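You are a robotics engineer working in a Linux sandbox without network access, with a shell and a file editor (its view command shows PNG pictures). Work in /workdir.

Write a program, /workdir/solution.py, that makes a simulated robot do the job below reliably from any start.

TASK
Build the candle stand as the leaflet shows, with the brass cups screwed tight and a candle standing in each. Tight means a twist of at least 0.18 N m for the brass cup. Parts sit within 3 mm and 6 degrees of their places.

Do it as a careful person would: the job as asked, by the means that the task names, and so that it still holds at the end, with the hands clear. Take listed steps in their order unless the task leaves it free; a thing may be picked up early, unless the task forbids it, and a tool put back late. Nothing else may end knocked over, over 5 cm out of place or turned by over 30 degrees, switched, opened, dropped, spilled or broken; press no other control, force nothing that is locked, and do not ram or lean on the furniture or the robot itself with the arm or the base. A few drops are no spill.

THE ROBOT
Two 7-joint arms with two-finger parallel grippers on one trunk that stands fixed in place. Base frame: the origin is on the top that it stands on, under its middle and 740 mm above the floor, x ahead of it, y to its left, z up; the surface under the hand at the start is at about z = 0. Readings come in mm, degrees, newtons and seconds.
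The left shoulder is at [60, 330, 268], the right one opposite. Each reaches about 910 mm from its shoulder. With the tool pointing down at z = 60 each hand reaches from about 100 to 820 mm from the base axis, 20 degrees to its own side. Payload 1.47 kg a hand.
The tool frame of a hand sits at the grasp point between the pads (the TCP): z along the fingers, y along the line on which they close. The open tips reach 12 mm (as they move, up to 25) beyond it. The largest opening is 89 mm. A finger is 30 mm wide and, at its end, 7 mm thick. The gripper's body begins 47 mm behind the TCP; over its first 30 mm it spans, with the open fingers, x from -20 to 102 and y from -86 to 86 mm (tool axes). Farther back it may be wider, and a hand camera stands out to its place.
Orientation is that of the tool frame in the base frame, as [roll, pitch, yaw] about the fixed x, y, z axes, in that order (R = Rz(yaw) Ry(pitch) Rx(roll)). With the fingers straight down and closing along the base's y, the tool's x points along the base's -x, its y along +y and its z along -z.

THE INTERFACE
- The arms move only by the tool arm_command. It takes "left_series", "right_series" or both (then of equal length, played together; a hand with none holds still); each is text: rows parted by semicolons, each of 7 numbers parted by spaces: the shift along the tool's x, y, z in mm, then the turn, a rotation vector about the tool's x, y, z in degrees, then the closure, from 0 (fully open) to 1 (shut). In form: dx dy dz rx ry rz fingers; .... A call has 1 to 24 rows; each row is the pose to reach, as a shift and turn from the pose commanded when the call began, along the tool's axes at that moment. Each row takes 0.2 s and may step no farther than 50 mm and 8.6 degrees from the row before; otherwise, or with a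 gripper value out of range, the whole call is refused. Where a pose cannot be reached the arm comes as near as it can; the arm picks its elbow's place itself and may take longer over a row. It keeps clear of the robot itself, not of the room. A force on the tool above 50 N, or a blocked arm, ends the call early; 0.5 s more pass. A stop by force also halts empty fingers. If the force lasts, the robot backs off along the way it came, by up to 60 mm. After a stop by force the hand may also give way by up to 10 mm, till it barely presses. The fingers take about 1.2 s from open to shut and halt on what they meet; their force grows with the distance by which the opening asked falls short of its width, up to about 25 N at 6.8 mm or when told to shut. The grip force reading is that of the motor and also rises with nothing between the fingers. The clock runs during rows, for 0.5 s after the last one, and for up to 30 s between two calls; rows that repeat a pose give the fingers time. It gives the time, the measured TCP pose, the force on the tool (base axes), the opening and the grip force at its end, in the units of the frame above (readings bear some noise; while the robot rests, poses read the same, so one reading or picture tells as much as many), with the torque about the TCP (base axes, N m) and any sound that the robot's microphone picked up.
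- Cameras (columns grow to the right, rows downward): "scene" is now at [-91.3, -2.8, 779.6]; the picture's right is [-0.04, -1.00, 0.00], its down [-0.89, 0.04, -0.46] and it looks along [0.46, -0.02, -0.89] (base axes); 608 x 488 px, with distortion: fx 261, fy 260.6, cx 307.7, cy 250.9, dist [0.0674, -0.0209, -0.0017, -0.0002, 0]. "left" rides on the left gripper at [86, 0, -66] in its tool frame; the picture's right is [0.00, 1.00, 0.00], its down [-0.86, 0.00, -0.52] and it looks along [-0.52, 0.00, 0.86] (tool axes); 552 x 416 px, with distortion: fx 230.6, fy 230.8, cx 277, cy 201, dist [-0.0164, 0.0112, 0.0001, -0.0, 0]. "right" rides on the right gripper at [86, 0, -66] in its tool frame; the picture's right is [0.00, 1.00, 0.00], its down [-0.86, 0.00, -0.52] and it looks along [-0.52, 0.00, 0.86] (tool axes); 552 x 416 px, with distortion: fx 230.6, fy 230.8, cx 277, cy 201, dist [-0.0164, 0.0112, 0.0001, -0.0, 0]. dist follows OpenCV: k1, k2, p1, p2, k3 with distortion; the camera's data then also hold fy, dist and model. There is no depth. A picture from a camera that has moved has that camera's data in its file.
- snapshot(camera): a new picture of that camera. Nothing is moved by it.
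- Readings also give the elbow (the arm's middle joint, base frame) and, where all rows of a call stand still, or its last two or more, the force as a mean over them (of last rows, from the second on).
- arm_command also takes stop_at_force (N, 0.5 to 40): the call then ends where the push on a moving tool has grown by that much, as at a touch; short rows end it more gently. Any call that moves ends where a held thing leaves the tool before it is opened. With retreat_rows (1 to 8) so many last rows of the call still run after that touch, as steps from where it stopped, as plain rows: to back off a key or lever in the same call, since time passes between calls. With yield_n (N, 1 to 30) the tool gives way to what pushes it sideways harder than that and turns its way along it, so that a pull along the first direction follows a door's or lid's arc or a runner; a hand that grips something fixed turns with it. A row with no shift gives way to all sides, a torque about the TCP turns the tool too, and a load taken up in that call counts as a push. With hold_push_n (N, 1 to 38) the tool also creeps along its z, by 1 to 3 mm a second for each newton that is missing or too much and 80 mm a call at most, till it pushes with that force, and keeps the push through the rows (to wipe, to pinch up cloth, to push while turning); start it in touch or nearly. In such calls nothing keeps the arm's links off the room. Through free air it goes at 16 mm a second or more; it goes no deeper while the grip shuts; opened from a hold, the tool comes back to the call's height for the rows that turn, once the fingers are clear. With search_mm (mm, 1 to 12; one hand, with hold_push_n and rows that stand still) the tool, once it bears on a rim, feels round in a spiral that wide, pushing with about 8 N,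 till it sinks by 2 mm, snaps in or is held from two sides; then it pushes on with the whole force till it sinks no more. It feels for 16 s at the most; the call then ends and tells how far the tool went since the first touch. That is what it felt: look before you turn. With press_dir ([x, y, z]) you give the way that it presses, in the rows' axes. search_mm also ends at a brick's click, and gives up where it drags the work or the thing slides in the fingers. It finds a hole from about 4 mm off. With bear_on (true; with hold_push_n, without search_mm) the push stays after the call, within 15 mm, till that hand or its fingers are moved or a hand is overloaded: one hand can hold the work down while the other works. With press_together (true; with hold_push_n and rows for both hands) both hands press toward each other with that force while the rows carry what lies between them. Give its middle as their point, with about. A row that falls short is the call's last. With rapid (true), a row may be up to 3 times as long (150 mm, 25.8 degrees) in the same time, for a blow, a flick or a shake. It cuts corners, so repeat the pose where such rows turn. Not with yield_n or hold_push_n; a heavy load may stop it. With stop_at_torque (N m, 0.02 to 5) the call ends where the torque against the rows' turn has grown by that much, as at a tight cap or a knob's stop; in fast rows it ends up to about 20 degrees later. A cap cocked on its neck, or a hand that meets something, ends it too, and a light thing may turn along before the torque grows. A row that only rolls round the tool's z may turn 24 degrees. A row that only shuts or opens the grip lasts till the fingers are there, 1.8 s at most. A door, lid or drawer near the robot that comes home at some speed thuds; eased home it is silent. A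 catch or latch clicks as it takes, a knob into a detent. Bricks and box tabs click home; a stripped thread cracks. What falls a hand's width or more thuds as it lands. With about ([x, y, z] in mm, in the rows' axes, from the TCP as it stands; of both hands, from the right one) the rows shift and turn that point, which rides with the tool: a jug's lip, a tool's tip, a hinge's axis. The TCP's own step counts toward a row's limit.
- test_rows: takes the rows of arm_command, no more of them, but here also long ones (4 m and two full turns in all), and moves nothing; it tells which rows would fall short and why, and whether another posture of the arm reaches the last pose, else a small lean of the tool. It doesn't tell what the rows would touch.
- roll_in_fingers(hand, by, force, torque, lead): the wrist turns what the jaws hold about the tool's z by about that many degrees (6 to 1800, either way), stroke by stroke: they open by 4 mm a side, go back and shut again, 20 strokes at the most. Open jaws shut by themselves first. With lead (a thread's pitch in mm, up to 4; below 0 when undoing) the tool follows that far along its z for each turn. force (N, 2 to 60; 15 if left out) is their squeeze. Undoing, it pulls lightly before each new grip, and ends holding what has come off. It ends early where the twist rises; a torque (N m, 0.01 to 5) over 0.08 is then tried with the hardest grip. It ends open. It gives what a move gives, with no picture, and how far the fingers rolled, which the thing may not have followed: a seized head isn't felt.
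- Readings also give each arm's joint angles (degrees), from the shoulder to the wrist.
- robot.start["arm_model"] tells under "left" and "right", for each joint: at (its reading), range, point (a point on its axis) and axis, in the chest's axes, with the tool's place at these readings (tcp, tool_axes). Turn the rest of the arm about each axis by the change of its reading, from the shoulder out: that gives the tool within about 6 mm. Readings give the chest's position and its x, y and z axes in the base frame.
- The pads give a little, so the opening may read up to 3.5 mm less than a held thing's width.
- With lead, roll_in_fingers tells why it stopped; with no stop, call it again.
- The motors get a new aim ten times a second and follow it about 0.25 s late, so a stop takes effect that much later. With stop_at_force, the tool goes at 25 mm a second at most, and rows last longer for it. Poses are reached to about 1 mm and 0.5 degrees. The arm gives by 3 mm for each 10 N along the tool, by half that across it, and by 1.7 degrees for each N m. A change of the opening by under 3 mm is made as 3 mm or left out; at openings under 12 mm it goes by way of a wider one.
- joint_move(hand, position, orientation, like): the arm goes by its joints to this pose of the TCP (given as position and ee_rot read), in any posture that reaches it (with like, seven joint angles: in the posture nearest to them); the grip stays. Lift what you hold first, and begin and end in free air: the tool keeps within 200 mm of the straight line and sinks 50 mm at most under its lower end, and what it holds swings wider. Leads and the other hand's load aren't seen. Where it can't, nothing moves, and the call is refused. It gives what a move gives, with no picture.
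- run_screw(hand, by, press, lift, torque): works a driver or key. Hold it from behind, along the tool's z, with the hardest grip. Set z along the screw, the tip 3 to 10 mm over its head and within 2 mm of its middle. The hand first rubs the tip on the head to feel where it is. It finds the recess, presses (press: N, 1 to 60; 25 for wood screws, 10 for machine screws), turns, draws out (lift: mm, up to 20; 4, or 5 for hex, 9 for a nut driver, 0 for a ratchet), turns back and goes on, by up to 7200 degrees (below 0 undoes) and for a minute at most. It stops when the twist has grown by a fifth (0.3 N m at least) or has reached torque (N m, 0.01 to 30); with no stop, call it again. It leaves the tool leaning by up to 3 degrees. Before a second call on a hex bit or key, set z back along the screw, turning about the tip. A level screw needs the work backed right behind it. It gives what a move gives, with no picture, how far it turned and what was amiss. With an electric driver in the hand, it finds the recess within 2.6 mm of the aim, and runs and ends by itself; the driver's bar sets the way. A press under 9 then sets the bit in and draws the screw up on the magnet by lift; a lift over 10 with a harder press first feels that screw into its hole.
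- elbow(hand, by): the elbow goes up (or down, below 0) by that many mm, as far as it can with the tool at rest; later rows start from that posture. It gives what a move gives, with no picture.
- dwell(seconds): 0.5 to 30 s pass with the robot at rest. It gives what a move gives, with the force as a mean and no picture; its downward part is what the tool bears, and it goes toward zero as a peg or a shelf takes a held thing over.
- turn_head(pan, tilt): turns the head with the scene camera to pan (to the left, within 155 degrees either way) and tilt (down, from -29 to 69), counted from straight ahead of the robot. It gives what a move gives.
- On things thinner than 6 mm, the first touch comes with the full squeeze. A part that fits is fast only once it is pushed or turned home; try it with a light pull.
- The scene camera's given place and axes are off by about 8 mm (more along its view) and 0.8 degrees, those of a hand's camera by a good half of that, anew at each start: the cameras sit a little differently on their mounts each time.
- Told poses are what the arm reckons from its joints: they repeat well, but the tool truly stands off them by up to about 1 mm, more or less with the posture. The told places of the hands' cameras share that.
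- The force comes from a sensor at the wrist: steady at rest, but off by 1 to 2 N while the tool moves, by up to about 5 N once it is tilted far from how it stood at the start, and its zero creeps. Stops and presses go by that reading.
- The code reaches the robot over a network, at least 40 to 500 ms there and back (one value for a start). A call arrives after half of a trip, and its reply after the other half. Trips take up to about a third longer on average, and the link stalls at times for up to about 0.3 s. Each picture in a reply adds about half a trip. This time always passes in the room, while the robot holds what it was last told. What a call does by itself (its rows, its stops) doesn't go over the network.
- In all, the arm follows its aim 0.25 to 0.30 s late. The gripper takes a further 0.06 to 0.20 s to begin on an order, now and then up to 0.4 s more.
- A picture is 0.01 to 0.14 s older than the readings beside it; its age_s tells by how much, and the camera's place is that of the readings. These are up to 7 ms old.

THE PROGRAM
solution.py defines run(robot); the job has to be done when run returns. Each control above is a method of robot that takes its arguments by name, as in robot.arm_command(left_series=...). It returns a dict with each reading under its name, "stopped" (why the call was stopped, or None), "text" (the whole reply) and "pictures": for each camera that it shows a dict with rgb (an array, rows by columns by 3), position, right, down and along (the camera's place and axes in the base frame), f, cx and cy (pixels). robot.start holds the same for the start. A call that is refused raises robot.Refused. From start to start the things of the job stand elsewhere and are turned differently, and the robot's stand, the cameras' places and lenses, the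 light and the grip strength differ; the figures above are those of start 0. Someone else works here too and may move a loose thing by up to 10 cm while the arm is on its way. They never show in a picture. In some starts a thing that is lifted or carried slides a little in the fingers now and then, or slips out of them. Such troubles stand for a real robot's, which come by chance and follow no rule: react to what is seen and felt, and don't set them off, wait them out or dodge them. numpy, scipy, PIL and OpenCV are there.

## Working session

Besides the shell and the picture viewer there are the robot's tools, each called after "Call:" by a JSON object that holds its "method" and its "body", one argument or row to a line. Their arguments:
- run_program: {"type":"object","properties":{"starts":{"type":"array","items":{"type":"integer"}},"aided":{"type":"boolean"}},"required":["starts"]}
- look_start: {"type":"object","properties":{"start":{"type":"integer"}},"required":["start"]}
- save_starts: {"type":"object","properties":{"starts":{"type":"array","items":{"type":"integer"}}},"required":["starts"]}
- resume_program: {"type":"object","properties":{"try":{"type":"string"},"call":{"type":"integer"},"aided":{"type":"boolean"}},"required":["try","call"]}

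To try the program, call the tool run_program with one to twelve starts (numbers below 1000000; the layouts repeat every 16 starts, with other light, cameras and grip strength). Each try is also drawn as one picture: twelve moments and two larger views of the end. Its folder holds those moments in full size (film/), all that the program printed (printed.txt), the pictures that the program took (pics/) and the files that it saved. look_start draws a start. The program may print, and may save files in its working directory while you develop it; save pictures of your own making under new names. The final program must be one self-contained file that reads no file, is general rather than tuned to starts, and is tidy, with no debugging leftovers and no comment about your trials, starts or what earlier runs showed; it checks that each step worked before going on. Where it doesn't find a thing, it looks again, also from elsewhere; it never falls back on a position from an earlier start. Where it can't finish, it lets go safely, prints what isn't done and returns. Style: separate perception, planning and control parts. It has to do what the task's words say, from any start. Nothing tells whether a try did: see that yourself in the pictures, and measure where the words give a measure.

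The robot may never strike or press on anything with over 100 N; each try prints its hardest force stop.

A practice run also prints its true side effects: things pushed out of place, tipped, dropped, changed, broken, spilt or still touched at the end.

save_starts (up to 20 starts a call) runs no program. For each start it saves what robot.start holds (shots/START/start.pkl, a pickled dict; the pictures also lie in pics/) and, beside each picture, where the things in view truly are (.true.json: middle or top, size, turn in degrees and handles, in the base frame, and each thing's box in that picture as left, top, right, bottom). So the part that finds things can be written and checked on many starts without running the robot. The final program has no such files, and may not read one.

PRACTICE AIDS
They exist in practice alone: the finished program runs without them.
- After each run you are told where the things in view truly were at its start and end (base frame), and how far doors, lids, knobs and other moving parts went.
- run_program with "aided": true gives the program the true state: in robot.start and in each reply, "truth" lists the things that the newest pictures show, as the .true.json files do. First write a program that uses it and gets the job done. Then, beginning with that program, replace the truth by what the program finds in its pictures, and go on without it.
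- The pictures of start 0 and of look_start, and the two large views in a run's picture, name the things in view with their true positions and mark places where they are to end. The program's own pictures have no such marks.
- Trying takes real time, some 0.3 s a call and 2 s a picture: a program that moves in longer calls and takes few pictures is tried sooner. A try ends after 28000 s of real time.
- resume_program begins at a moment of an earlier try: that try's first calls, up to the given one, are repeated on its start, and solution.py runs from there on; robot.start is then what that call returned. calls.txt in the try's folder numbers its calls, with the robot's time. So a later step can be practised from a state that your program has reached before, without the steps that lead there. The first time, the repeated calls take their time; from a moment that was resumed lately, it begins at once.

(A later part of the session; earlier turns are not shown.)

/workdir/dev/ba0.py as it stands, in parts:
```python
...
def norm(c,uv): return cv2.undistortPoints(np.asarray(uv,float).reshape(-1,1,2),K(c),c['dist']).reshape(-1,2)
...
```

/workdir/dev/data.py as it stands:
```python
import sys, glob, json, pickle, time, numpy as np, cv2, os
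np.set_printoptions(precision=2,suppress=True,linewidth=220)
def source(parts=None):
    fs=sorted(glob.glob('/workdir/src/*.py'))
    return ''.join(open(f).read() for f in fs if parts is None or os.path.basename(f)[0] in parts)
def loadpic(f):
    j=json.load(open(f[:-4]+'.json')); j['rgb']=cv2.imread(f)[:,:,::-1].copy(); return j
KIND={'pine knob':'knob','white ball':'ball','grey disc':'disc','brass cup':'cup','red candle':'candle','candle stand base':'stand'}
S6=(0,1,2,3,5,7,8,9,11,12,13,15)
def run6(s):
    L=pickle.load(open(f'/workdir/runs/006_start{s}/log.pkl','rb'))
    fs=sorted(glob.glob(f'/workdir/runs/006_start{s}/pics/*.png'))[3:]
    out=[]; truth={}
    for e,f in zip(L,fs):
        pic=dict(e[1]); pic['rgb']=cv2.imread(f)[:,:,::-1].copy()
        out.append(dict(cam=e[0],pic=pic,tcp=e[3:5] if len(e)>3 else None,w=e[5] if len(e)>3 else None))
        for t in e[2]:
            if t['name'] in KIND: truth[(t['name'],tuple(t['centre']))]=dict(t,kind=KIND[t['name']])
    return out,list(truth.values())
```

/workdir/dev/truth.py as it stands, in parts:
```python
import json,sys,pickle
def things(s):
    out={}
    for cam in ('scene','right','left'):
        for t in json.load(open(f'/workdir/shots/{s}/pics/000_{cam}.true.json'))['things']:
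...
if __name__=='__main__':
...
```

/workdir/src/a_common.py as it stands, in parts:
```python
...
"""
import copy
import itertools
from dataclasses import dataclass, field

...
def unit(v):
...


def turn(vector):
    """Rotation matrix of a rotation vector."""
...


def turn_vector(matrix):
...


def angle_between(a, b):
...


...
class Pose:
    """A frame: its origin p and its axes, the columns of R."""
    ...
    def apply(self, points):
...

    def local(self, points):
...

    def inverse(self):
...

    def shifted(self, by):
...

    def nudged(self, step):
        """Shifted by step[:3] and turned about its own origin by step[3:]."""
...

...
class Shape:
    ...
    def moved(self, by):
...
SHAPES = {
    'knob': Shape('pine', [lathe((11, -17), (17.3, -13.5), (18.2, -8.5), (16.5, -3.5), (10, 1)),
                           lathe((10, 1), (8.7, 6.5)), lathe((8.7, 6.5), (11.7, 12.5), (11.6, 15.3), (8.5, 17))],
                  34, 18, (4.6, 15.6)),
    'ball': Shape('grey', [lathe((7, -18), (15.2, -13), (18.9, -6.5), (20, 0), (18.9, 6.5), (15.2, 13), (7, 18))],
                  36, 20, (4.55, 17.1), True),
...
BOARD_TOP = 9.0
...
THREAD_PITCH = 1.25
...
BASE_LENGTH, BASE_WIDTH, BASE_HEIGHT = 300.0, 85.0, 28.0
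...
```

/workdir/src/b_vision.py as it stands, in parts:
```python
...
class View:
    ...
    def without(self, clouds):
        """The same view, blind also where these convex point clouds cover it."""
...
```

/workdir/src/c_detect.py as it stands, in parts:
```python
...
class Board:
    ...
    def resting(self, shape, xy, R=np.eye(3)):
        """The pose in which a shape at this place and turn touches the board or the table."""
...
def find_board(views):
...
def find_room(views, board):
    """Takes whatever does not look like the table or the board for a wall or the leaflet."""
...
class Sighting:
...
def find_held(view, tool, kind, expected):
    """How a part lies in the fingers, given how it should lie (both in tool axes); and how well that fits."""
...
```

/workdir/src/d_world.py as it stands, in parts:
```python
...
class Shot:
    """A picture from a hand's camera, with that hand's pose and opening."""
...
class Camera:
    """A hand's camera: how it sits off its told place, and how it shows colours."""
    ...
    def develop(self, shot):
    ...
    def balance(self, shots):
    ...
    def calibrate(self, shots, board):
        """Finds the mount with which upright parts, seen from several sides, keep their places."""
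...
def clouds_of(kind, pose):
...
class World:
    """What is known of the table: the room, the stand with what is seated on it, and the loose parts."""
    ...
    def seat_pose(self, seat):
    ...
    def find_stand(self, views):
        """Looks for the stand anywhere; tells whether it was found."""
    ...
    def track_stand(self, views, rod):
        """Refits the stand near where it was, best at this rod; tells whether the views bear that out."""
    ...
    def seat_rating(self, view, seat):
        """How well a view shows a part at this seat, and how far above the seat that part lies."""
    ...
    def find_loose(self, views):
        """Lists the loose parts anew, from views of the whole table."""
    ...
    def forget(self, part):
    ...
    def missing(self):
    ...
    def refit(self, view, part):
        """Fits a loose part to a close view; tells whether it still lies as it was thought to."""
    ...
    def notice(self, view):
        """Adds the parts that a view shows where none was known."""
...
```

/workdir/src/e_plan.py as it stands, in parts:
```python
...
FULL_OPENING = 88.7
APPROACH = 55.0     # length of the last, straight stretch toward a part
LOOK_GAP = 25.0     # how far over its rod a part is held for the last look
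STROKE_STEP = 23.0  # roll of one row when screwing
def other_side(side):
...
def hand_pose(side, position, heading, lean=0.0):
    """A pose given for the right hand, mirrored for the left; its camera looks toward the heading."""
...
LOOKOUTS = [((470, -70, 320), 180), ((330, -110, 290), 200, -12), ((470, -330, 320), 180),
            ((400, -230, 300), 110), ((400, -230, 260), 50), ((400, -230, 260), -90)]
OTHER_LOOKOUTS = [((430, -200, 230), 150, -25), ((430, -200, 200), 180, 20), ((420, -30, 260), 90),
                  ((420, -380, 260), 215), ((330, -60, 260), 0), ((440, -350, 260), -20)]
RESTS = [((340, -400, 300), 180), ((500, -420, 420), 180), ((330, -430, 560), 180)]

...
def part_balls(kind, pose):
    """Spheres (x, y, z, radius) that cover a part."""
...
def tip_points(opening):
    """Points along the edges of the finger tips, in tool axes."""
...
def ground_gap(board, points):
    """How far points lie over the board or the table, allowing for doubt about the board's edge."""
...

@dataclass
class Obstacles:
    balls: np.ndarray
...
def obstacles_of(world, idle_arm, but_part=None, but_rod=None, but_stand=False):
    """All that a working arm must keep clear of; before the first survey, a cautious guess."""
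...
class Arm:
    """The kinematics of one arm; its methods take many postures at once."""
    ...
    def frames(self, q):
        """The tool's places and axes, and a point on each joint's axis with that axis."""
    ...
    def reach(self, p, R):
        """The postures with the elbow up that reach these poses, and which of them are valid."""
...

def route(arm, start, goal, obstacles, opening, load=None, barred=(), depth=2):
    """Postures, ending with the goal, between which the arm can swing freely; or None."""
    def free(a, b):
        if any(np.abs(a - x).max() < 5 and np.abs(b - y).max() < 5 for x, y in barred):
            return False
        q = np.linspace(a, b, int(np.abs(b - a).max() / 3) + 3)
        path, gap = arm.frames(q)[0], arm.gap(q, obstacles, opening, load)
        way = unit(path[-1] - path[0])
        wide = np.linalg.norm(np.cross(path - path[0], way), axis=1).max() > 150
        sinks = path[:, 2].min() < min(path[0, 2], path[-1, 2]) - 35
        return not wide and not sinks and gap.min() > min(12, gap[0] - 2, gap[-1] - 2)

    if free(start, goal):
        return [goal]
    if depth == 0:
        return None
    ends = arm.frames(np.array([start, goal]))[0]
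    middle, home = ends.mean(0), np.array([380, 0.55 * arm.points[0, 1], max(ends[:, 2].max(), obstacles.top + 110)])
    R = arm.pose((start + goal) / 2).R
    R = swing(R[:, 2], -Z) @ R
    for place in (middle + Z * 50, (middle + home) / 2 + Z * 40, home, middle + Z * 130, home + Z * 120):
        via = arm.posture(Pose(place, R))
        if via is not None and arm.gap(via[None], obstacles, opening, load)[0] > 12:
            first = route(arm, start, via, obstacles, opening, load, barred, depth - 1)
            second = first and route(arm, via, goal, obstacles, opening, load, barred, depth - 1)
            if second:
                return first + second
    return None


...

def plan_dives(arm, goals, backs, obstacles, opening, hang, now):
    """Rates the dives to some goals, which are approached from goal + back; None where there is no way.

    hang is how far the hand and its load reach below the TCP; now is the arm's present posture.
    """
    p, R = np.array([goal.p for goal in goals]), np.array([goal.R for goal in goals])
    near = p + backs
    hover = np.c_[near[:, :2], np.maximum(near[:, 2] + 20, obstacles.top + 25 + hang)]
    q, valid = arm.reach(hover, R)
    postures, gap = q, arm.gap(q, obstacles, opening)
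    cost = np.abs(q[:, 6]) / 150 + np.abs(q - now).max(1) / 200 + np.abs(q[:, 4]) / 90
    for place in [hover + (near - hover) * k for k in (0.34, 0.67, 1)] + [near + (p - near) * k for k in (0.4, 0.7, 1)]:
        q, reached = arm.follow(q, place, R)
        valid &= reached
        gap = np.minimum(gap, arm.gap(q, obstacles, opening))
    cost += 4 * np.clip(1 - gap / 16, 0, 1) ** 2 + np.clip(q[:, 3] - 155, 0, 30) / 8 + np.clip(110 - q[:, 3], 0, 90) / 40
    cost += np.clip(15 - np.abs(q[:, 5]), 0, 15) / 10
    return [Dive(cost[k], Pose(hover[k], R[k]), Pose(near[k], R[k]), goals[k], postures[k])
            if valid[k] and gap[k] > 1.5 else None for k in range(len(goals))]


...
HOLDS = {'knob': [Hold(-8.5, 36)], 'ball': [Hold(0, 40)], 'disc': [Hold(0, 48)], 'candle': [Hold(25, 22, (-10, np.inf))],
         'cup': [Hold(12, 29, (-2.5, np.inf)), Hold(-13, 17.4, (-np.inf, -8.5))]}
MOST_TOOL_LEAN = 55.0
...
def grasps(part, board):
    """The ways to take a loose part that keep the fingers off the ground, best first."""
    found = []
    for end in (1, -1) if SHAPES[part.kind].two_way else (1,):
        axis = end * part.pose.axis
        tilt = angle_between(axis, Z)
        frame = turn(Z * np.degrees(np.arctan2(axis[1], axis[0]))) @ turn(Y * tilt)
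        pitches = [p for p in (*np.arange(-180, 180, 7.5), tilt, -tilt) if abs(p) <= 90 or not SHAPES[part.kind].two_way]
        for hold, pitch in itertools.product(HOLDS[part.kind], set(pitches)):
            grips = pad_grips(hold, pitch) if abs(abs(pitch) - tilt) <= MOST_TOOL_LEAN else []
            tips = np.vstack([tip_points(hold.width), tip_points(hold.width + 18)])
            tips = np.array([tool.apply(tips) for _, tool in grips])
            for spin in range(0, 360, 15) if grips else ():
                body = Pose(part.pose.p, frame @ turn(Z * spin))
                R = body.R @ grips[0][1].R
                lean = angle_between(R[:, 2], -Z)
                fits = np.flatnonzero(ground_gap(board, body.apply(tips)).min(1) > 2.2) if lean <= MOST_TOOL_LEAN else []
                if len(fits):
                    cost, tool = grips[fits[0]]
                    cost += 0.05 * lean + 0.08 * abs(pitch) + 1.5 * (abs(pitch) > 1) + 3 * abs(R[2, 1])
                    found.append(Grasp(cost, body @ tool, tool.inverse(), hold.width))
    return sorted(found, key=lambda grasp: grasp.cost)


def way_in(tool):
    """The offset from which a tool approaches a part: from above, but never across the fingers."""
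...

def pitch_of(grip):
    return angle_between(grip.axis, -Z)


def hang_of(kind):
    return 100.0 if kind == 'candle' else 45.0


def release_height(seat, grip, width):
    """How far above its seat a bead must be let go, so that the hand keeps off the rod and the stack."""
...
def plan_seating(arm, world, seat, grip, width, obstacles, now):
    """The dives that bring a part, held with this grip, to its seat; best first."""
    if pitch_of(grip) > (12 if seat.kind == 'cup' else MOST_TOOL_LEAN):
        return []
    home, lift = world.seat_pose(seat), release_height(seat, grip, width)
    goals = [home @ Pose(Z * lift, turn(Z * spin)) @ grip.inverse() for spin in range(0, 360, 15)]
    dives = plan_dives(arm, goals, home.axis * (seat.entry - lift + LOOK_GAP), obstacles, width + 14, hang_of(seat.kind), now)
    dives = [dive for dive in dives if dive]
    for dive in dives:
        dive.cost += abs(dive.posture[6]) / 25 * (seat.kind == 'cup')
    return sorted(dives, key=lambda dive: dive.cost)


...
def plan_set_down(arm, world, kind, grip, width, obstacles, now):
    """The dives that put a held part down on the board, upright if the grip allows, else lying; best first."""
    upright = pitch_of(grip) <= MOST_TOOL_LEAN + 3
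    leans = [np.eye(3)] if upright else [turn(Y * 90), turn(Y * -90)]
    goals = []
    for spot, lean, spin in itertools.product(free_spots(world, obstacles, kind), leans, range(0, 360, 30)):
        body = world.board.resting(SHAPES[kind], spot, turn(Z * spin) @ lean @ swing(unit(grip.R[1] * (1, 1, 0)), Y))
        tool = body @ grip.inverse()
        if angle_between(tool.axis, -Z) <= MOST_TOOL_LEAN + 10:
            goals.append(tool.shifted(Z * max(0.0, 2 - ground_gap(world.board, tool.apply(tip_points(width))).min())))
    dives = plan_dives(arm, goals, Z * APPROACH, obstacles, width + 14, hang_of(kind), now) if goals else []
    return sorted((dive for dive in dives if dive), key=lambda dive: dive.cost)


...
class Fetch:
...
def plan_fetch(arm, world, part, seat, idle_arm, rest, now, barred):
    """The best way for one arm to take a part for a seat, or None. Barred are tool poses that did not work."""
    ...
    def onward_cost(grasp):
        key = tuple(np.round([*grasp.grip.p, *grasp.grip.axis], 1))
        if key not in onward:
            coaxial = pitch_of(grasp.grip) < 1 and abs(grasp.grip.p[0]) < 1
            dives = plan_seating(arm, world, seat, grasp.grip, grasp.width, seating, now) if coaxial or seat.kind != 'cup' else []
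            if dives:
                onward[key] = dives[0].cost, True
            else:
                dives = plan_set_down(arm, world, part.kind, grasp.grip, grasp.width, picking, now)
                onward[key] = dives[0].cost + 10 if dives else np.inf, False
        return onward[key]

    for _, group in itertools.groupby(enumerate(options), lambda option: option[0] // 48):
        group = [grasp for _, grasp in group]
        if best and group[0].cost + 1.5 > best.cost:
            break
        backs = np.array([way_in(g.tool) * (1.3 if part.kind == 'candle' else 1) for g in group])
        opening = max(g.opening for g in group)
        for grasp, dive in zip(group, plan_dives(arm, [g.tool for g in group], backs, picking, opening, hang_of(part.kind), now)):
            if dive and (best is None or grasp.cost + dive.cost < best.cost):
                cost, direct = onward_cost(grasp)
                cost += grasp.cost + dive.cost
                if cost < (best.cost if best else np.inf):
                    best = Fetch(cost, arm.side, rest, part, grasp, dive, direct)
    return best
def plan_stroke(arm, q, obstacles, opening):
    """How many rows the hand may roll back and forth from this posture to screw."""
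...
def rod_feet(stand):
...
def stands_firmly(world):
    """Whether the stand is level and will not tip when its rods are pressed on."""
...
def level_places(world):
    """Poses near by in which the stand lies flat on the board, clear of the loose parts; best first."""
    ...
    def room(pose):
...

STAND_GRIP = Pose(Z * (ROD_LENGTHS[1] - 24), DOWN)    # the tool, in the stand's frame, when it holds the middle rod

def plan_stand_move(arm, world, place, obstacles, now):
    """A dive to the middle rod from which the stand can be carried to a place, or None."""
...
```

View /workdir/dev/v.png

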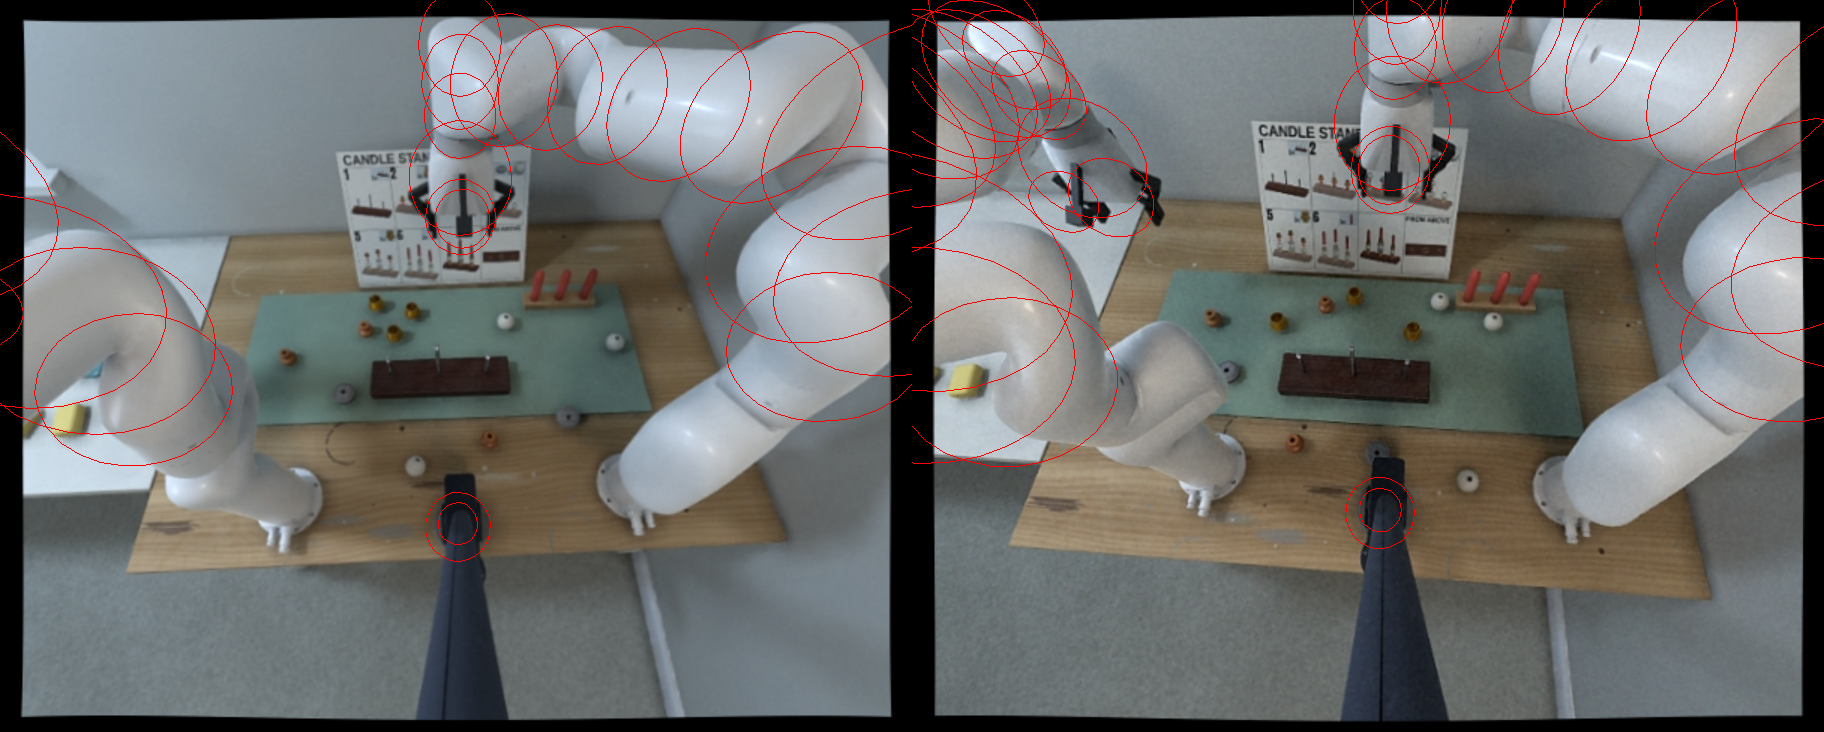

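```bash
cd /workdir; python3 - <<'E'
s=open('src/e_plan.py').read()
old=s[s.index("def route("):s.index("@dataclass\nclass Dive")]
new='''def route(arm, start, goal, obstacles, opening, load=None, barred=()):
    """Postures, ending with the goal, between which the arm can swing freely; or None."""
    postures = [start, goal]

    @functools.cache
    def free(i, j):
        a, b = postures[i], postures[j]
        if any(np.abs(a - x).max() < 5 and np.abs(b - y).max() < 5 for x, y in barred):
            return False
        q = np.linspace(a, b, int(np.abs(b - a).max() / 3) + 3)
        path, gap = arm.frames(q)[0], arm.gap(q, obstacles, opening, load)
        wide = np.linalg.norm(np.cross(path - path[0], unit(path[-1] - path[0])), axis=1).max() > 160
        sinks = path[:, 2].min() < min(path[0, 2], path[-1, 2]) - 35
        return not wide and not sinks and gap.min() > min(12, gap[0] - 2, gap[-1] - 2)

    if free(0, 1):
        return [goal]
    first, last, between = arm.pose(start), arm.pose(goal), arm.pose((start + goal) / 2)
    home = np.array([380, 0.4 * arm.points[0, 1], max(first.p[2], last.p[2], obstacles.top + 110)])
    middle = (first.p + last.p) / 2
    vias = [Pose(place, swing(between.axis, -Z) @ between.R)
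            for place in (middle, middle + Z * 60, (middle + home) / 2, home, middle + Z * 140, home + Z * 130)]
    for end in (first, last):
        vias += [Pose(end.p + shift, R) for shift in (Z * 80, 130 * unit(home - end.p))
                 for R in (end.R, swing(end.axis, -Z) @ end.R)]
    q, valid = arm.reach(np.array([via.p for via in vias]), np.array([via.R for via in vias]))
    postures += list(q[valid & (arm.gap(q, obstacles, opening, load) > 12)])
    for count in (1, 2, 3):
        ways = [(0, *way, 1) for way in itertools.permutations(range(2, len(postures)), count)]
        for way in sorted(ways, key=lambda way: np.abs(np.diff([postures[k] for k in way], axis=0)).sum()):
            if all(free(i, j) for i, j in itertools.pairwise(way)):
                return [postures[k] for k in way[1:]]
    return None


'''
s=s.replace(old,new)
s=s.replace("RESTS = [((340, -400, 300), 180), ((500, -420, 420), 180), ((330, -430, 560), 180)]","RESTS = [((450, -400, 450), 180), ((340, -400, 300), 180), ((330, -420, 600), 180)]")
s=s.replace("""    if pitch_of(grip) > (12 if seat.kind == 'cup' else MOST_TOOL_LEAN):
        return []
""","""    if not can_seat(seat.kind, grip):
        return []
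""")
s=s.replace("""def hang_of(kind):""","""def can_seat(kind, grip):
    \"\"\"Whether a part can go to its seat with this grip; a cup must lie on the tool's axis to be screwed.\"\"\"
    if kind == 'cup':
        return pitch_of(grip) < 4 and abs(grip.p[0]) < 2.5
    return pitch_of(grip) <= MOST_TOOL_LEAN


def hang_of(kind):""")
s=s.replace("""            coaxial = pitch_of(grasp.grip) < 1 and abs(grasp.grip.p[0]) < 1
            dives = plan_seating(arm, world, seat, grasp.grip, grasp.width, seating, now) if coaxial or seat.kind != 'cup' else []
""","""            dives = plan_seating(arm, world, seat, grasp.grip, grasp.width, seating, now)
""")
s=s.replace("""                if len(fits):
                    cost, tool = grips[fits[0]]
""","""                shallow = [k for k in fits if grips[k][0] > grips[fits[0]][0] + 0.55 and grips[k][1].p[0] == grips[fits[0]][1].p[0]]
                for cost, tool in (grips[k] for k in [*fits[:1], *shallow[:1]]):
""")
old=s[s.index("    found = []\n    for *shift, spin"):s.index("STAND_GRIP")]
new='''    def moved(shift, spin):
        return Pose([*world.stand.p[:2] + shift, BOARD_TOP + BASE_HEIGHT], turn(Z * spin) @ flat)

    found = []
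    for *shift, spin in itertools.product(range(-120, 121, 6), range(-72, 73, 12), range(-48, 49, 6)):
        place = moved(shift, spin)
        inside = world.board.inside(rod_feet(place)).min()
        if inside > 10 and room(place) > 6:
            cost = np.hypot(*shift) / 12 + abs(spin) / 10 + max(0, 45 - inside) / 12 + max(0, 35 - room(place)) / 6
            found.append((cost, shift, spin))
    passable = (moved(shift, spin) for _, shift, spin in sorted(found) if
                min(room(moved(np.multiply(shift, k), spin * k)) for k in (0.25, 0.5, 0.75)) > min(5, room(world.stand) - 1))
    return list(itertools.islice(passable, 5))


'''
s=s.replace(old,new)
s+='''

def aligned(tool, grip, place, axis):
    """The pose nearest to this one in which a tool holds its part at a place, along an axis."""
    part = tool @ grip
    return Pose(place, swing(part.axis, axis) @ part.R) @ grip.inverse()
'''
open('src/e_plan.py','w').write(s)
s=open('src/a_common.py').read()
s=s.replace("import copy\n","import copy\nimport functools\n")
open('src/a_common.py','w').write(s)
E
cat > src/f_control.py <<'E'


# ======================================================================================
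# Control
# ======================================================================================

class Setback(Exception):
    """A step did not work out, so the job has to look again."""

    def __init__(self, reason, survey=False):
        super().__init__(reason)
        self.survey = survey


class Link:
    """The robot and its latest readings."""

    def __init__(self, robot):
        self.robot, self.readings = robot, robot.start

    def call(self, control, **arguments):
        """Runs a control; returns why it was stopped, or None."""
        self.readings = getattr(self.robot, control)(**arguments)
        log_call(self, control, arguments)  #DEV
        return self.readings['stopped']


class Hand:
    """The moves of one hand. Its aim is the pose last commanded, from which the rows of a call count."""

    def __init__(self, link, side):
        self.link, self.side = link, side
        self.aim, self.closure = self.pose, 0.0

    def reading(self, name):
        return np.array(self.link.readings[f'{self.side}_{name}'], float)

    @property
    def pose(self):
        return Pose(self.reading('position'), Rotation.from_euler('xyz', self.reading('ee_rot'), degrees=True).as_matrix())

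    @property
    def posture(self):
        return self.reading('joint angles')

    @property
    def opening(self):
        return float(self.reading('width'))

    def snapshot(self):
        reply = self.link.robot.snapshot(camera=self.side)
        log_shot(self, reply)  #DEV
        return Shot(reply['pictures'][self.side], self.pose, self.opening)

    def row_to(self, goal):
        return np.r_[self.aim.local(goal.p), turn_vector(self.aim.R.T @ goal.R)]

    def series(self, rows):
        text = '; '.join(' '.join(f'{value:.3f}' for value in (*row, self.closure)) for row in rows)
        return {f'{self.side}_series': text}

    def run(self, rows, **options):
        """Plays some rows; returns why they were stopped, or None."""
        stopped = self.link.call('arm_command', **self.series(rows), **options)
        self.aim = self.aim @ Pose().nudged(rows[-1])
        if stopped or 'hold_push_n' in options or np.linalg.norm(self.aim.p - self.pose.p) > 8:
            self.aim = self.pose
        return stopped

    def can_reach(self, poses):
        reply = self.link.robot.test_rows(**self.series([self.row_to(pose) for pose in poses]))
        log('test', reply['text'][:200])  #DEV
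        return f'{self.side} hand would fall short' not in reply

    def glide(self, goal, step=28.0, **options):
        """Goes straight toward a goal; returns why it was stopped, or None."""
        whole = self.row_to(goal)
        count = int(max(np.linalg.norm(whole[:3]) / step, np.linalg.norm(whole[3:]) / 7)) + 1
        for left in range(count, 0, -24):
            row = self.row_to(goal) / left
            stopped = self.run([row * k for k in range(1, min(left, 24) + 1)], **options)
            if stopped:
                return stopped
        return None

    def move(self, goal, **options):
        """Goes straight to a goal that nothing should keep it from."""
        stopped = self.glide(goal, **options)
        if stopped or np.linalg.norm(self.pose.p - goal.p) > 4:
            raise Setback(f'the {self.side} hand did not get through ({stopped})')

    def settle(self, goal):
        """Goes to a goal, and makes up for what the arm leaves of the way."""
        self.move(goal, step=12, stop_at_force=6)
        miss = goal.p - self.pose.p
        if np.linalg.norm(miss) > 0.45:
            self.move(self.aim.shifted(miss))

    def swing(self, pose, posture):
        """Goes to a pose by the joints."""
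        angles = Rotation.from_matrix(pose.R).as_euler('xyz', degrees=True)
        stopped = self.link.call('joint_move', hand=self.side, position=pose.p.tolist(), orientation=angles.tolist(),
                                 like=posture.tolist())
        self.aim = pose
        if stopped or np.linalg.norm(self.pose.p - pose.p) > 6:
            self.aim = self.pose
            raise Setback(f'the {self.side} arm did not get through ({stopped})')

    def open_to(self, opening):
        self.closure = float(np.clip(1 - opening / FULL_OPENING, 0, 1))
        self.run([np.zeros(6)])

    def shut(self):
        self.open_to(0.0)

    def feel_in(self, direction, search):
        """Pushes lightly along a direction and lets the hole that is near lead the tool in."""
        press = (direction @ self.aim.R).tolist()
        if search:
            self.run([np.zeros(6)] * 2, hold_push_n=5, search_mm=4, press_dir=press)
        else:
            self.run([np.zeros(6)] * 7, hold_push_n=8, yield_n=1, press_dir=press)

    def roll(self, rows, lead=0.0, **options):
        """Rolls about the tool's z by so many rows, either way; returns how far it got."""
        before = self.aim
        angles = np.sign(rows) * STROKE_STEP * np.arange(1, abs(rows) + 1)
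        stopped = self.run([np.array([0, 0, lead * angle / 360, 0, 0, angle]) for angle in angles], **options)
        if not stopped:
            return angles[-1], None
        return (turn_vector(before.R.T @ self.aim.R)[2] + 30) % 360 - 30, stopped

    def twist(self):
        """The torque about the tool's z."""
        return float(self.reading('torque') @ self.aim.axis)
E
cat > src/g_job.py <<'E'


# ======================================================================================
# The job
# ======================================================================================

TIGHT = 0.28    # N m; the leaflet asks for 0.18 at least


@dataclass
class Load:
    """A part in a hand."""
    side: str
    kind: str
    grip: Pose
    width: float


class Job:
    def __init__(self, robot):
        self.link = Link(robot)
        self.hands = {side: Hand(self.link, side) for side in ('right', 'left')}
        self.arms = {side: Arm(side, robot.start) for side in self.hands}
        self.cameras = {side: Camera() for side in self.hands}
        self.world = World()
        self.load = None
        self.last_side = 'right'
        self.barred = {side: [] for side in self.hands}
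        self.surveys = 0

    # ---- Getting about

    def obstacles(self, side, **but):
        idle = other_side(side)
        return obstacles_of(self.world, self.arms[idle].balls(self.hands[idle].posture[None], whole=True)[0], **but)

    def carried(self, side):
        return self.load if self.load and self.load.side == side else None

    def rise(self, side):
        """Takes a hand up to cruising height, at first by the way that leads out from between things."""
        hand, load = self.hands[side], self.carried(side)
        height = self.obstacles(side).top + 20 + (hang_of(load.kind) if load else 20)
        if hand.aim.p[2] < height - 30 and way_in(hand.aim)[2] < APPROACH - 0.1:
            hand.move(hand.aim.shifted(way_in(hand.aim)))
        if hand.aim.p[2] < height - 5:
            hand.move(hand.aim.shifted(Z * (height - hand.aim.p[2])))

    def travel(self, side, pose, posture):
        """Swings an arm to a pose by a free way; tells whether there was one."""
        arm, hand, load = self.arms[side], self.hands[side], self.carried(side)
        balls, refused = load and part_balls(load.kind, load.grip), []
        self.last_side = side
        while np.abs(hand.posture - posture).max() > 6 or np.linalg.norm(hand.aim.p - pose.p) > 0.1:
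            way = route(arm, hand.posture, posture, self.obstacles(side), hand.opening, balls, refused)
            if way is None or len(refused) > 3:
                return False
            try:
                for leg, q in enumerate(way, 1):
                    hand.swing(pose if leg == len(way) else arm.pose(q), q)
                break
            except self.link.robot.Refused as refusal:
                log('REFUSED', refusal, q)  #DEV
                refused.append((hand.posture, q))
        return True

    def rest_posture(self, side, rest):
        return self.arms[side].posture(hand_pose(side, *RESTS[rest]))

    def rest(self, side, rest=0):
        if not self.travel(side, hand_pose(side, *RESTS[rest]), self.rest_posture(side, rest)):
            raise Setback(f'the {side} arm has no free way to its resting place')

    def go_to_first(self, side, dives):
        """Goes to the hover of the first of these dives that the arm can make."""
        for dive in dives[:5]:
            if self.travel(side, dive.hover, dive.posture) and self.hands[side].can_reach([dive.near, dive.goal]):
                return dive
        return None

    # ---- Looking

    def look(self, side):
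        return self.cameras[side].develop(self.hands[side].snapshot())

    def look_round(self, lookouts):
        """Pictures from each hand at these lookouts, raised where something is in the way."""
        shots = {side: [] for side in self.hands}
        order = sorted(self.hands, key=lambda side: np.linalg.norm(self.hands[side].pose.p - ARM_FEET[side]))
        self.rest(order[0])
        for side in reversed(order):
            arm, hand, obstacles = self.arms[side], self.hands[side], self.obstacles(side)
            for lookout in lookouts:
                for lift in (0, 60, 120):
                    pose = hand_pose(side, *lookout).shifted(Z * lift)
                    posture = arm.posture(pose)
                    if (posture is not None and arm.gap(posture[None], obstacles, hand.opening)[0] > 15
                            and self.travel(side, pose, posture)):
                        shots[side].append(hand.snapshot())
                        break
            self.rest(side)
        return shots

    def survey(self):
        """Finds everything on the table anew; looks from further places if something is missing."""
        world, shots = self.world, {side: [] for side in self.hands}
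        self.surveys += 1
        for hand in self.hands.values():
            if hand.closure > 0:
                hand.open_to(FULL_OPENING)
        for lookouts in (LOOKOUTS, OTHER_LOOKOUTS):
            for side, taken in self.look_round(lookouts).items():
                shots[side] += taken
            if world.room is None and not self.learn_room(shots):
                continue
            views = [self.cameras[side].develop(shot) for side in shots for shot in shots[side]]
            if world.find_stand(views):
                world.find_loose(views)
                log_world(world)  #DEV
                if not world.missing():
                    return
        if world.stand is None:
            raise Setback('the stand was not found', survey=True)

    def learn_room(self, shots):
        """Calibrates the cameras and finds the board and the walls; tells whether that worked."""
        def views():
            return [self.cameras[side].develop(shot) for side in shots for shot in shots[side]]

        for side, camera in self.cameras.items():
            camera.balance(shots[side])
        board = find_board(views())
        if board is None or not all([camera.calibrate(shots[side], board) for side, camera in self.cameras.items()]):
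            return False
        log('mounts', *[c.mount for c in self.cameras.values()])  #DEV
        self.world.board = find_board(views())
        self.world.room = find_room(views(), self.world.board)
        return True

    def check_load(self):
        """Makes sure that the part is still in the fingers."""
        load = self.load
        if abs(self.hands[load.side].opening - load.width) > 0.45 * load.width:
            self.load = None
            raise Setback(f'the {load.kind} slipped out of the fingers')

    def look_at_load(self):
        """Finds how the part lies in the fingers; returns the view of what is behind it."""
        load, hand = self.load, self.hands[self.load.side]
        self.check_load()
        view = self.look(load.side)
        grip, quality = find_held(view, hand.pose, load.kind, load.grip)
        log('held', load.kind, grip.p, grip.p - load.grip.p, 'pitch %.1f/%.1f q %.2f' % (pitch_of(load.grip), pitch_of(grip), quality), 'at', hand.pose.apply(grip.p))  #DEV
        if quality > 0.45:
            load.grip = grip
        return view.without(clouds_of(load.kind, hand.pose @ load.grip))

    def look_at_part(self, side, part, goal):
        """Checks that a part and its surroundings are as planned for; returns the dive, made to fit."""
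        world, hand, before = self.world, self.hands[side], part.pose
        view = self.look(side)
        there = world.refit(view, part)
        if not there:
            world.forget(part)
        world.notice(view)
        if not there:
            raise Setback(f'the {part.kind} is not where it was')
        goal = off_ground(world.board, part.pose @ before.inverse() @ goal, hand.opening - 18)
        dive, = plan_dives(self.arms[side], [goal], way_to(part.kind, goal), self.obstacles(side, but_part=part),
                           hand.opening, hang_of(part.kind), hand.posture, margin=0.0)
        if dive is None:
            raise Setback(f'something is in the way of the {part.kind}')
        return dive

    def check_stand(self, views, rod):
        if not self.world.track_stand(views, rod):
            raise Setback('the stand is not where it was', survey=True)

    # ---- Handling

    def choose_fetch(self, seat):
        world = self.world
        for rest in range(len(RESTS)):
            plans = []
            for side, arm in self.arms.items():
                idle = other_side(side)
                idle_arm = self.arms[idle].balls(self.rest_posture(idle, rest)[None], whole=True)[0]
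                plans += [plan_fetch(arm, world, part, seat, idle_arm, rest, self.hands[side].posture, self.barred[side])
                          for part in world.loose if part.kind == seat.kind]
            if any(plans):
                return min(filter(None, plans), key=lambda plan: plan.cost + 3 * (1 - plan.part.quality))
        self.barred = {side: [] for side in self.hands}
        raise Setback(f'no {seat.kind} was found that a hand can take', survey=True)

    def take(self, fetch):
        """Picks a loose part up and lifts it."""
        side, part, grasp, hand = fetch.side, fetch.part, fetch.grasp, self.hands[fetch.side]
        log('FETCH', part.kind, part.pose.p, 'tilt %.0f' % part.pose.tilt, side, 'cost %.1f lean %.0f pitch %.0f' % (fetch.cost, angle_between(grasp.tool.axis, -Z), pitch_of(grasp.grip)), grasp.grip.p, fetch.direct)  #DEV
        self.rest(other_side(side), fetch.rest)
        if not self.go_to_first(side, [fetch.dive]):
            self.barred[side].append(grasp.tool)
            raise Setback(f'the {side} hand cannot get at the {part.kind} that way')
        hand.open_to(grasp.opening)
        dive = self.look_at_part(side, part, grasp.tool)
        hand.move(dive.near)
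        dive = self.look_at_part(side, part, dive.goal)
        try:
            if np.linalg.norm(dive.near.p - hand.aim.p) > 2:
                hand.move(dive.near)
            hand.move(dive.goal, step=5, stop_at_force=6)
            hand.shut()
            if abs(hand.opening - grasp.width + 1) > 3.5:
                hand.open_to(grasp.opening)
                raise Setback(f'the fingers did not close properly on the {part.kind}')
        except Setback:
            self.barred[side].append(grasp.tool)
            raise
        self.world.loose.remove(part)
        self.load = Load(side, part.kind, gripped(hand.pose, part, grasp.grip), hand.opening)
        hand.move(dive.near, step=14)
        hand.move(dive.hover)
        self.check_load()

    def set_down(self):
        """Puts the part in the hand down on a free place of the board."""
        load, world = self.load, self.world
        side, hand = load.side, self.hands[load.side]
        self.look_at_load()
        dive = self.go_to_first(side, plan_set_down(self.arms[side], world, load.kind, load.grip, load.width,
                                                    self.obstacles(side), hand.posture))
        if dive is None:
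            raise Setback(f'there is no place to put the {load.kind} down')
        hand.move(dive.near)
        self.check_load()
        hand.glide(dive.goal.shifted(Z * -0.5), step=4, stop_at_force=4)
        part = hand.pose @ load.grip
        hand.open_to(load.width + 16)
        self.load = None
        R = np.eye(3) if part.tilt < 15 else swing(Z, part.axis)
        world.loose.append(Sighting(load.kind, world.board.resting(SHAPES[load.kind], part.p, R), 0.9))
        hand.move(dive.near, step=14)
        hand.move(dive.hover)

    def height_over(self, seat):
        """How far the part in the hand is above its seat."""
        home = self.world.seat_pose(seat)
        return float((self.hands[self.load.side].pose.apply(self.load.grip.p) - home.p) @ home.axis)

    def tool_over(self, seat, height):
        """The pose in which the hand holds its part this far above a seat."""
        home = self.world.seat_pose(seat)
        return aligned(self.hands[self.load.side].aim, self.load.grip, home.apply(Z * height), home.axis)

    def line_up(self, seat):
        """Holds the part just over its rod or cup, as two pictures of both show them."""
        hand, views = self.hands[self.load.side], []
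        for gap in (LOOK_GAP, 3.0):
            views.append(self.look_at_load())
            self.check_stand(views, seat.rod)
            if not can_seat(seat.kind, self.load.grip):
                raise Setback(f'the {seat.kind} has slid in the fingers')
            (hand.move if gap == LOOK_GAP else hand.settle)(self.tool_over(seat, seat.entry + gap))

    def insert(self, seat):
        """Lowers the part onto its rod or into its cup, feeling for the way in if it catches."""
        load, hand, down = self.load, self.hands[self.load.side], -self.world.stand.axis
        lowest = {'cup': 1.0, 'candle': -3.0}.get(seat.kind, release_height(seat, load.grip, load.width))
        enough = {'cup': 3.5, 'candle': 15.0}.get(seat.kind, 10.0)
        for feel in ('not', 'yielding', 'searching'):
            if feel != 'not':
                hand.feel_in(down, search=feel == 'searching')
                log('felt', feel, 'in %.1f' % (seat.entry - self.height_over(seat)))  #DEV
            if self.height_over(seat) > lowest:
                hand.glide(hand.aim.shifted(down * (self.height_over(seat) - lowest)), step=4, stop_at_force=4)
            self.check_load()
            log('insert', feel, 'in %.1f of %.1f' % (seat.entry - self.height_over(seat), seat.entry - lowest), 'off', self.world.seat_pose(seat).local(hand.pose.apply(load.grip.p))[:2])  #DEV
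            if seat.entry - self.height_over(seat) > enough:
                return
        raise Setback(f'the {seat} did not go on')

    def screw(self, side, seat):
        """Runs the cup in the hand down its thread, stroke by stroke, and tightens it."""
        hand, wide = self.hands[side], HOLDS['cup'][0].width + 9
        back, forth = plan_stroke(self.arms[side], hand.posture, self.obstacles(side, but_rod=seat.rod), wide)
        if back + forth < 3 or forth < 1:
            raise Setback('there is no room to turn the cup')
        turned, rows, zero = 0.0, forth, hand.twist()
        hand.run([np.array([0, 0, 1.0, 0, 0, 0])])
        while True:
            angle, stopped = hand.roll(rows, THREAD_PITCH, stop_at_torque=0.1)
            turned += angle
            log('stroke %.0f %.0f' % (angle, turned), 'z %.1f' % hand.pose.p[2], hand.reading('ft_force'), hand.reading('torque'), hand.opening, hand.posture.round(), stopped and stopped[:70])  #DEV
            if stopped:
                break
            if turned > 2200:
                raise Setback('the cup turns without coming tight')
            rows = back + forth
            hand.open_to(wide)
            hand.roll(-rows)
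            hand.shut()
        self.tighten(side, zero)

    def tighten(self, side, zero):
        hand = self.hands[side]
        hand.run([np.array([0, 0, 2.5, 0, 0, 0])])
        for _ in range(25):
            twist = abs(hand.twist() - zero)
            log('tighten %.3f' % twist, hand.reading('ft_force'), hand.reading('torque'), 'lag %.1f' % turn_vector(hand.pose.R.T @ hand.aim.R)[2])  #DEV
            if twist >= TIGHT:
                return
            hand.run([np.array([0, 0, 0, 0, 0, 1.5])])
        raise Setback('the cup did not come tight')

    def check_seat(self, side, seat):
        view = self.look(side)
        self.world.seated.append(seat)
        self.world.track_stand([view], seat.rod)
        quality, height = self.world.seat_rating(view, seat)
        log('SEAT', seat, 'q %.2f h %.1f' % (quality, height))  #DEV

    def mount(self, seat):
        """Brings a part to its seat, by way of the board if it cannot be taken with a fitting grip."""
        for _ in range(4):
            self.take(self.choose_fetch(seat))
            load, side, hand = self.load, self.load.side, self.hands[self.load.side]
            dive = self.go_to_first(side, plan_seating(self.arms[side], self.world, seat, load.grip, load.width,
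                                                       self.obstacles(side, but_rod=seat.rod), hand.posture))
            if dive:
                break
            self.set_down()
        else:
            raise Setback(f'no grip was found with which to seat the {seat.kind}')
        self.line_up(seat)
        self.insert(seat)
        self.load = None
        if seat.kind == 'cup':
            self.screw(side, seat)
        hand.open_to(load.width + 14)
        axis = self.world.stand.axis
        top = self.world.seat_pose(seat).apply(Z * (seat.entry + SHAPES[seat.kind].height / 2))
        hand.move(hand.aim.shifted(axis * max(0.0, (top - hand.aim.p) @ axis + 35)))
        self.check_seat(side, seat)
        self.rise(side)

    def level_stand(self):
        """If the stand hangs over the board's edge, lifts it by its middle rod and sets it flat on the board."""
        world = self.world
        if stands_firmly(world):
            return
        for place, side in itertools.product(level_places(world), sorted(self.hands, key=lambda side: -world.stand.p[1] * ARM_FEET[side][1])):
            hand = self.hands[side]
            dives = plan_stand_move(self.arms[side], world, place, self.obstacles(side, but_stand=True), hand.posture)
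            if dives and self.go_to_first(side, dives[:1]):
                break
        else:
            return
        log('LEVEL', world.stand.p, place.p, side)  #DEV
        grip = world.stand.inverse() @ dives[0].goal
        hand.open_to(36)
        self.check_stand([self.look(side)], 1)
        hand.move(world.stand @ grip.shifted(Z * APPROACH))
        hand.move(world.stand @ grip, step=5, stop_at_force=6)
        hand.shut()
        held = Pose([*world.stand.p[:2], place.p[2] + 16], swing(world.stand.axis, Z) @ world.stand.R)
        try:
            if not 4 < hand.opening < 10:
                raise Setback('the fingers did not close on the middle rod', survey=True)
            hand.move(held @ grip, step=4)
            hand.move((place @ grip).shifted(Z * 16), step=8)
        finally:
            hand.glide(hand.aim.shifted(Z * -24), step=2.5, stop_at_force=9)
            world.stand = Pose([*(hand.pose @ grip.inverse()).p[:2], place.p[2]], place.R)
            hand.open_to(36)
        hand.move(hand.aim.shifted(Z * 110))
        view = self.look(side)
        self.check_stand([view], 1)

    # ---- The whole

    def recover(self, setback):
        """Empties and raises the hands and brings the picture of the table up to date."""
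        side = self.last_side
        if self.load and self.hands[self.load.side].opening < 0.55 * self.load.width:
            self.load = None
        if not self.load and self.hands[side].closure == 1:
            self.hands[side].open_to(max(self.hands[side].opening + 14, 40))
        self.rise(side)
        if self.load:
            self.set_down()
        if self.world.stand and self.world.missing() and not setback.survey:
            self.world.notice(self.look(side))
        if setback.survey or self.world.stand is None or self.world.missing():
            self.survey()

    def persist(self, step, *arguments, tries=8):
        """Runs a step until it works; tells whether it did."""
        setback = None
        for _ in range(tries):
            try:
                if setback:
                    self.recover(setback)
                step(*arguments)
                return True
            except Setback as trouble:
                log('SETBACK', trouble)  #DEV
                setback = trouble
        print(f'Giving up: {setback}.')
        return False

    def build(self):
        if not (self.persist(self.survey, tries=2) and self.persist(self.level_stand)):
            return
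        for seat in self.world.seats:
            if not self.persist(self.mount, seat):
                return

    def finish(self):
        """Lets go, takes the hands clear, and says what is not done."""
        for side in sorted(self.hands, key=lambda side: side != self.last_side):
            self.rise(side)
            self.rest(side)
        for seat in self.world.seats:
            if seat not in self.world.seated:
                print(f'Not done: the {seat}.')


def run(robot):
    job = Job(robot)
    log_begin(job)  #DEV
    job.build()
    job.finish()
    log_end(job)  #DEV
E
python3 - <<'E'
s=open('/workdir/src/e_plan.py').read()
s=s.replace("def plan_dives(arm, goals, backs, obstacles, opening, hang, now):","def plan_dives(arm, goals, backs, obstacles, opening, hang, now, margin=2.0):")
s=s.replace("if valid[k] and gap[k] > 1.5 else None","if valid[k] and gap[k] > margin else None")
s=s.replace("""def pitch_of(grip):""","""def way_to(kind, tool):
    return way_in(tool) * (1.3 if kind == 'candle' else 1.0)


def off_ground(board, tool, width):
    \"\"\"A tool pose, raised as far as its fingers need to keep off the ground when they close on this width.\"\"\"
    tips = tool.apply(np.vstack([tip_points(width), tip_points(width + 18)]))
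    return tool.shifted(Z * max(0.0, 2 - ground_gap(board, tips).min()))


def gripped(tool, part, planned):
    \"\"\"How a part lies in tool axes once the fingers have closed on it, centred it and squared it.\"\"\"
    axis = part.pose.axis @ tool.R
    axis = unit(axis * (1, 0, 1)) * np.sign(axis @ planned.axis)
    return Pose(tool.local(part.pose.p) * (1, 0, 1), swing(planned.axis, axis) @ planned.R)


def pitch_of(grip):""")
s=s.replace("backs = np.array([way_in(g.tool) * (1.3 if part.kind == 'candle' else 1) for g in group])","backs = np.array([way_to(part.kind, g.tool) for g in group])")
s=s.replace("""            goals.append(tool.shifted(Z * max(0.0, 2 - ground_gap(world.board, tool.apply(tip_points(width))).min())))""","""            goals.append(off_ground(world.board, tool, width))""")
open('/workdir/src/e_plan.py','w').write(s)
E
cat > dev/hook.py <<'E'


import time as _time, pickle as _pickle, traceback as _tb
np.set_printoptions(precision=1, suppress=True, linewidth=250)
_L = dict(f=None, job=None, n=2, t0=_time.time(), shots=[], calls=0, sb=[])
def log(*a):
    if _L['f'] is None: _L['f'] = open('log.txt', 'w', buffering=1)
    t = _L['job'].link.readings['clock'] if _L['job'] else 0
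    if a[0] == 'SETBACK': _L['sb'].append('%.0f %s' % (t, str(a[1])[:60]))
    print('%.0f' % t, *a, file=_L['f'])
def log_call(link, control, args):
    _L['calls'] += 1
    r = link.readings; side = args.get('hand') or [k for k in args if k.endswith('_series')][0].split('_')[0]
    extra = [l[:170] for l in r['text'].split('\n') if not l.startswith(('left_', 'right_', 'clock', 'chest', 'head', 'left joints', 'right joints', 'truth'))]
    opts = {k: v for k, v in args.items() if k not in ('hand', 'position', 'orientation', 'like', 'press_dir') and not k.endswith('_series')}
    log('  .', _L['calls'], control[:5], side[0], r[side + '_position'], 'w', r[side + '_width'], 'F', r[side + '_ft_force'], 'q', np.round(r[side + '_joint angles']).astype(int), opts or '', *extra)
def log_shot(hand, reply):
    _L['n'] += 1; _L['calls'] += 1
    job = _L['job']; ld = job.load
    truth = [(t['name'], t['centre'], t['yaw'], t['tilt']) for t in reply.get('truth', [])]
    pic = {k: v for k, v in reply['pictures'][hand.side].items() if k != 'rgb'}
    w = job.world
    _L['shots'].append(dict(n=_L['n'], side=hand.side, pic=pic, tool=(hand.pose.p, hand.pose.R), w=hand.opening, truth=truth,
        load=ld and (ld.kind, ld.grip.p, ld.grip.R), stand=w.stand and (w.stand.p, w.stand.R), seated=[w.seats.index(s) for s in w.seated],
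        loose=[(s.kind, s.pose.p, s.pose.R) for s in w.loose], clock=job.link.readings['clock']))
    near = [t for t in truth if np.linalg.norm(np.array(t[1][:2]) - hand.pose.p[:2]) < 40 or t[0].endswith('base')]
    log('  pic', _L['n'], hand.side[0], *['%s%s y%.0f T%s' % (t[0].split()[-1], [int(v) for v in t[1]], t[2], t[3]) for t in near])
    _dump()
def _dump():
    job = _L['job']; w = job.world
    _pickle.dump(dict(shots=_L['shots'], cams={s: (c.mount, c.tint) for s, c in job.cameras.items()},
        board=w.board and (w.board.pose.p, w.board.pose.R, w.board.half), room=w.room and (w.room.far, w.room.right, w.room.left, w.room.leaflet), rack=w.rack and (w.rack.p, w.rack.R)), open('shots.pkl', 'wb'))
def log_world(w):
    log('WORLD stand', w.stand.p, 'tilt %.1f' % w.stand.tilt, 'missing', w.missing(), *['%s%s T%.0f q%.2f' % (s.kind, s.pose.p.round().astype(int), s.pose.tilt, s.quality) for s in w.loose])
def log_begin(job):
    _L['job'] = job
def log_end(job):
    _dump()
    print('t %.0f wall %.0f cpu %.0f' % (job.link.readings['clock'], _time.time() - _L['t0'], _time.process_time()), *_L['sb'][:8], sep='|')
E
cat > dev/build.py <<'E'
import sys,glob,re
src=''.join(open(f).read() for f in sorted(glob.glob('/workdir/src/*.py')))
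if 'final' in sys.argv: src=''.join(l for l in src.splitlines(True) if not l.rstrip().endswith('#DEV'))
else: src+=open('/workdir/dev/hook.py').read()+''.join(open(a).read() for a in sys.argv[1:])
open('/workdir/solution.py','w').write(src); compile(src,'solution.py','exec'); print(len(src.splitlines()),'lines')
E
python3 dev/build.py; python3 dev/p1.py 2 9 15 | grep -v "cost [0-5]\.[0-9] " | sed 's/  */ /g'; python3 -m pyflakes solution.py 2>&1 | head
```

```text
2104 lines
== 2 
 ball1 [ 95 -244 18] T0 l rest0 cost 7.6 lean 23 pitch 23 grip [-0. 0. 15.2] direct True q [ 82 7 0 114 20 42 129] legs 2 1 0.9s
== 9 move [167. -23. 37.] -> [179. -23. 37.] turn -18 [np.float64(1.0), np.float64(0.9)] 0.4s
 knob1 [ 43 233 17] T0 r rest0 cost 13.3 lean 23 pitch 23 grip [ 6.7 0. 12.3] direct True q [ 93 5 0 119 -12 36 -153] legs 2 1 1.1s
 ball2 [ 165 -419 18] T0 r rest0 cost 11.0 lean 22 pitch 23 grip [10. 0. 18.7] direct True q [-42 -50 0 154 1 98 3] legs 1 2 2.7s
 ball1 [ 600 -303 19] T80 r rest0 cost 13.6 lean 50 pitch 52 grip [-8. 0. 17.7] direct True q [-13 6 0 121 63 53 -90] legs 1 2 1.4s
 disc1 [ 232 -450 19] T0 r rest0 cost 6.8 lean 7 pitch 7 grip [-0. 0. 17.7] direct True q [-34 -48 0 154 -1 82 -4] legs 1 1 0.8s
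== 15 
python3.13: No module named pyflakes
```

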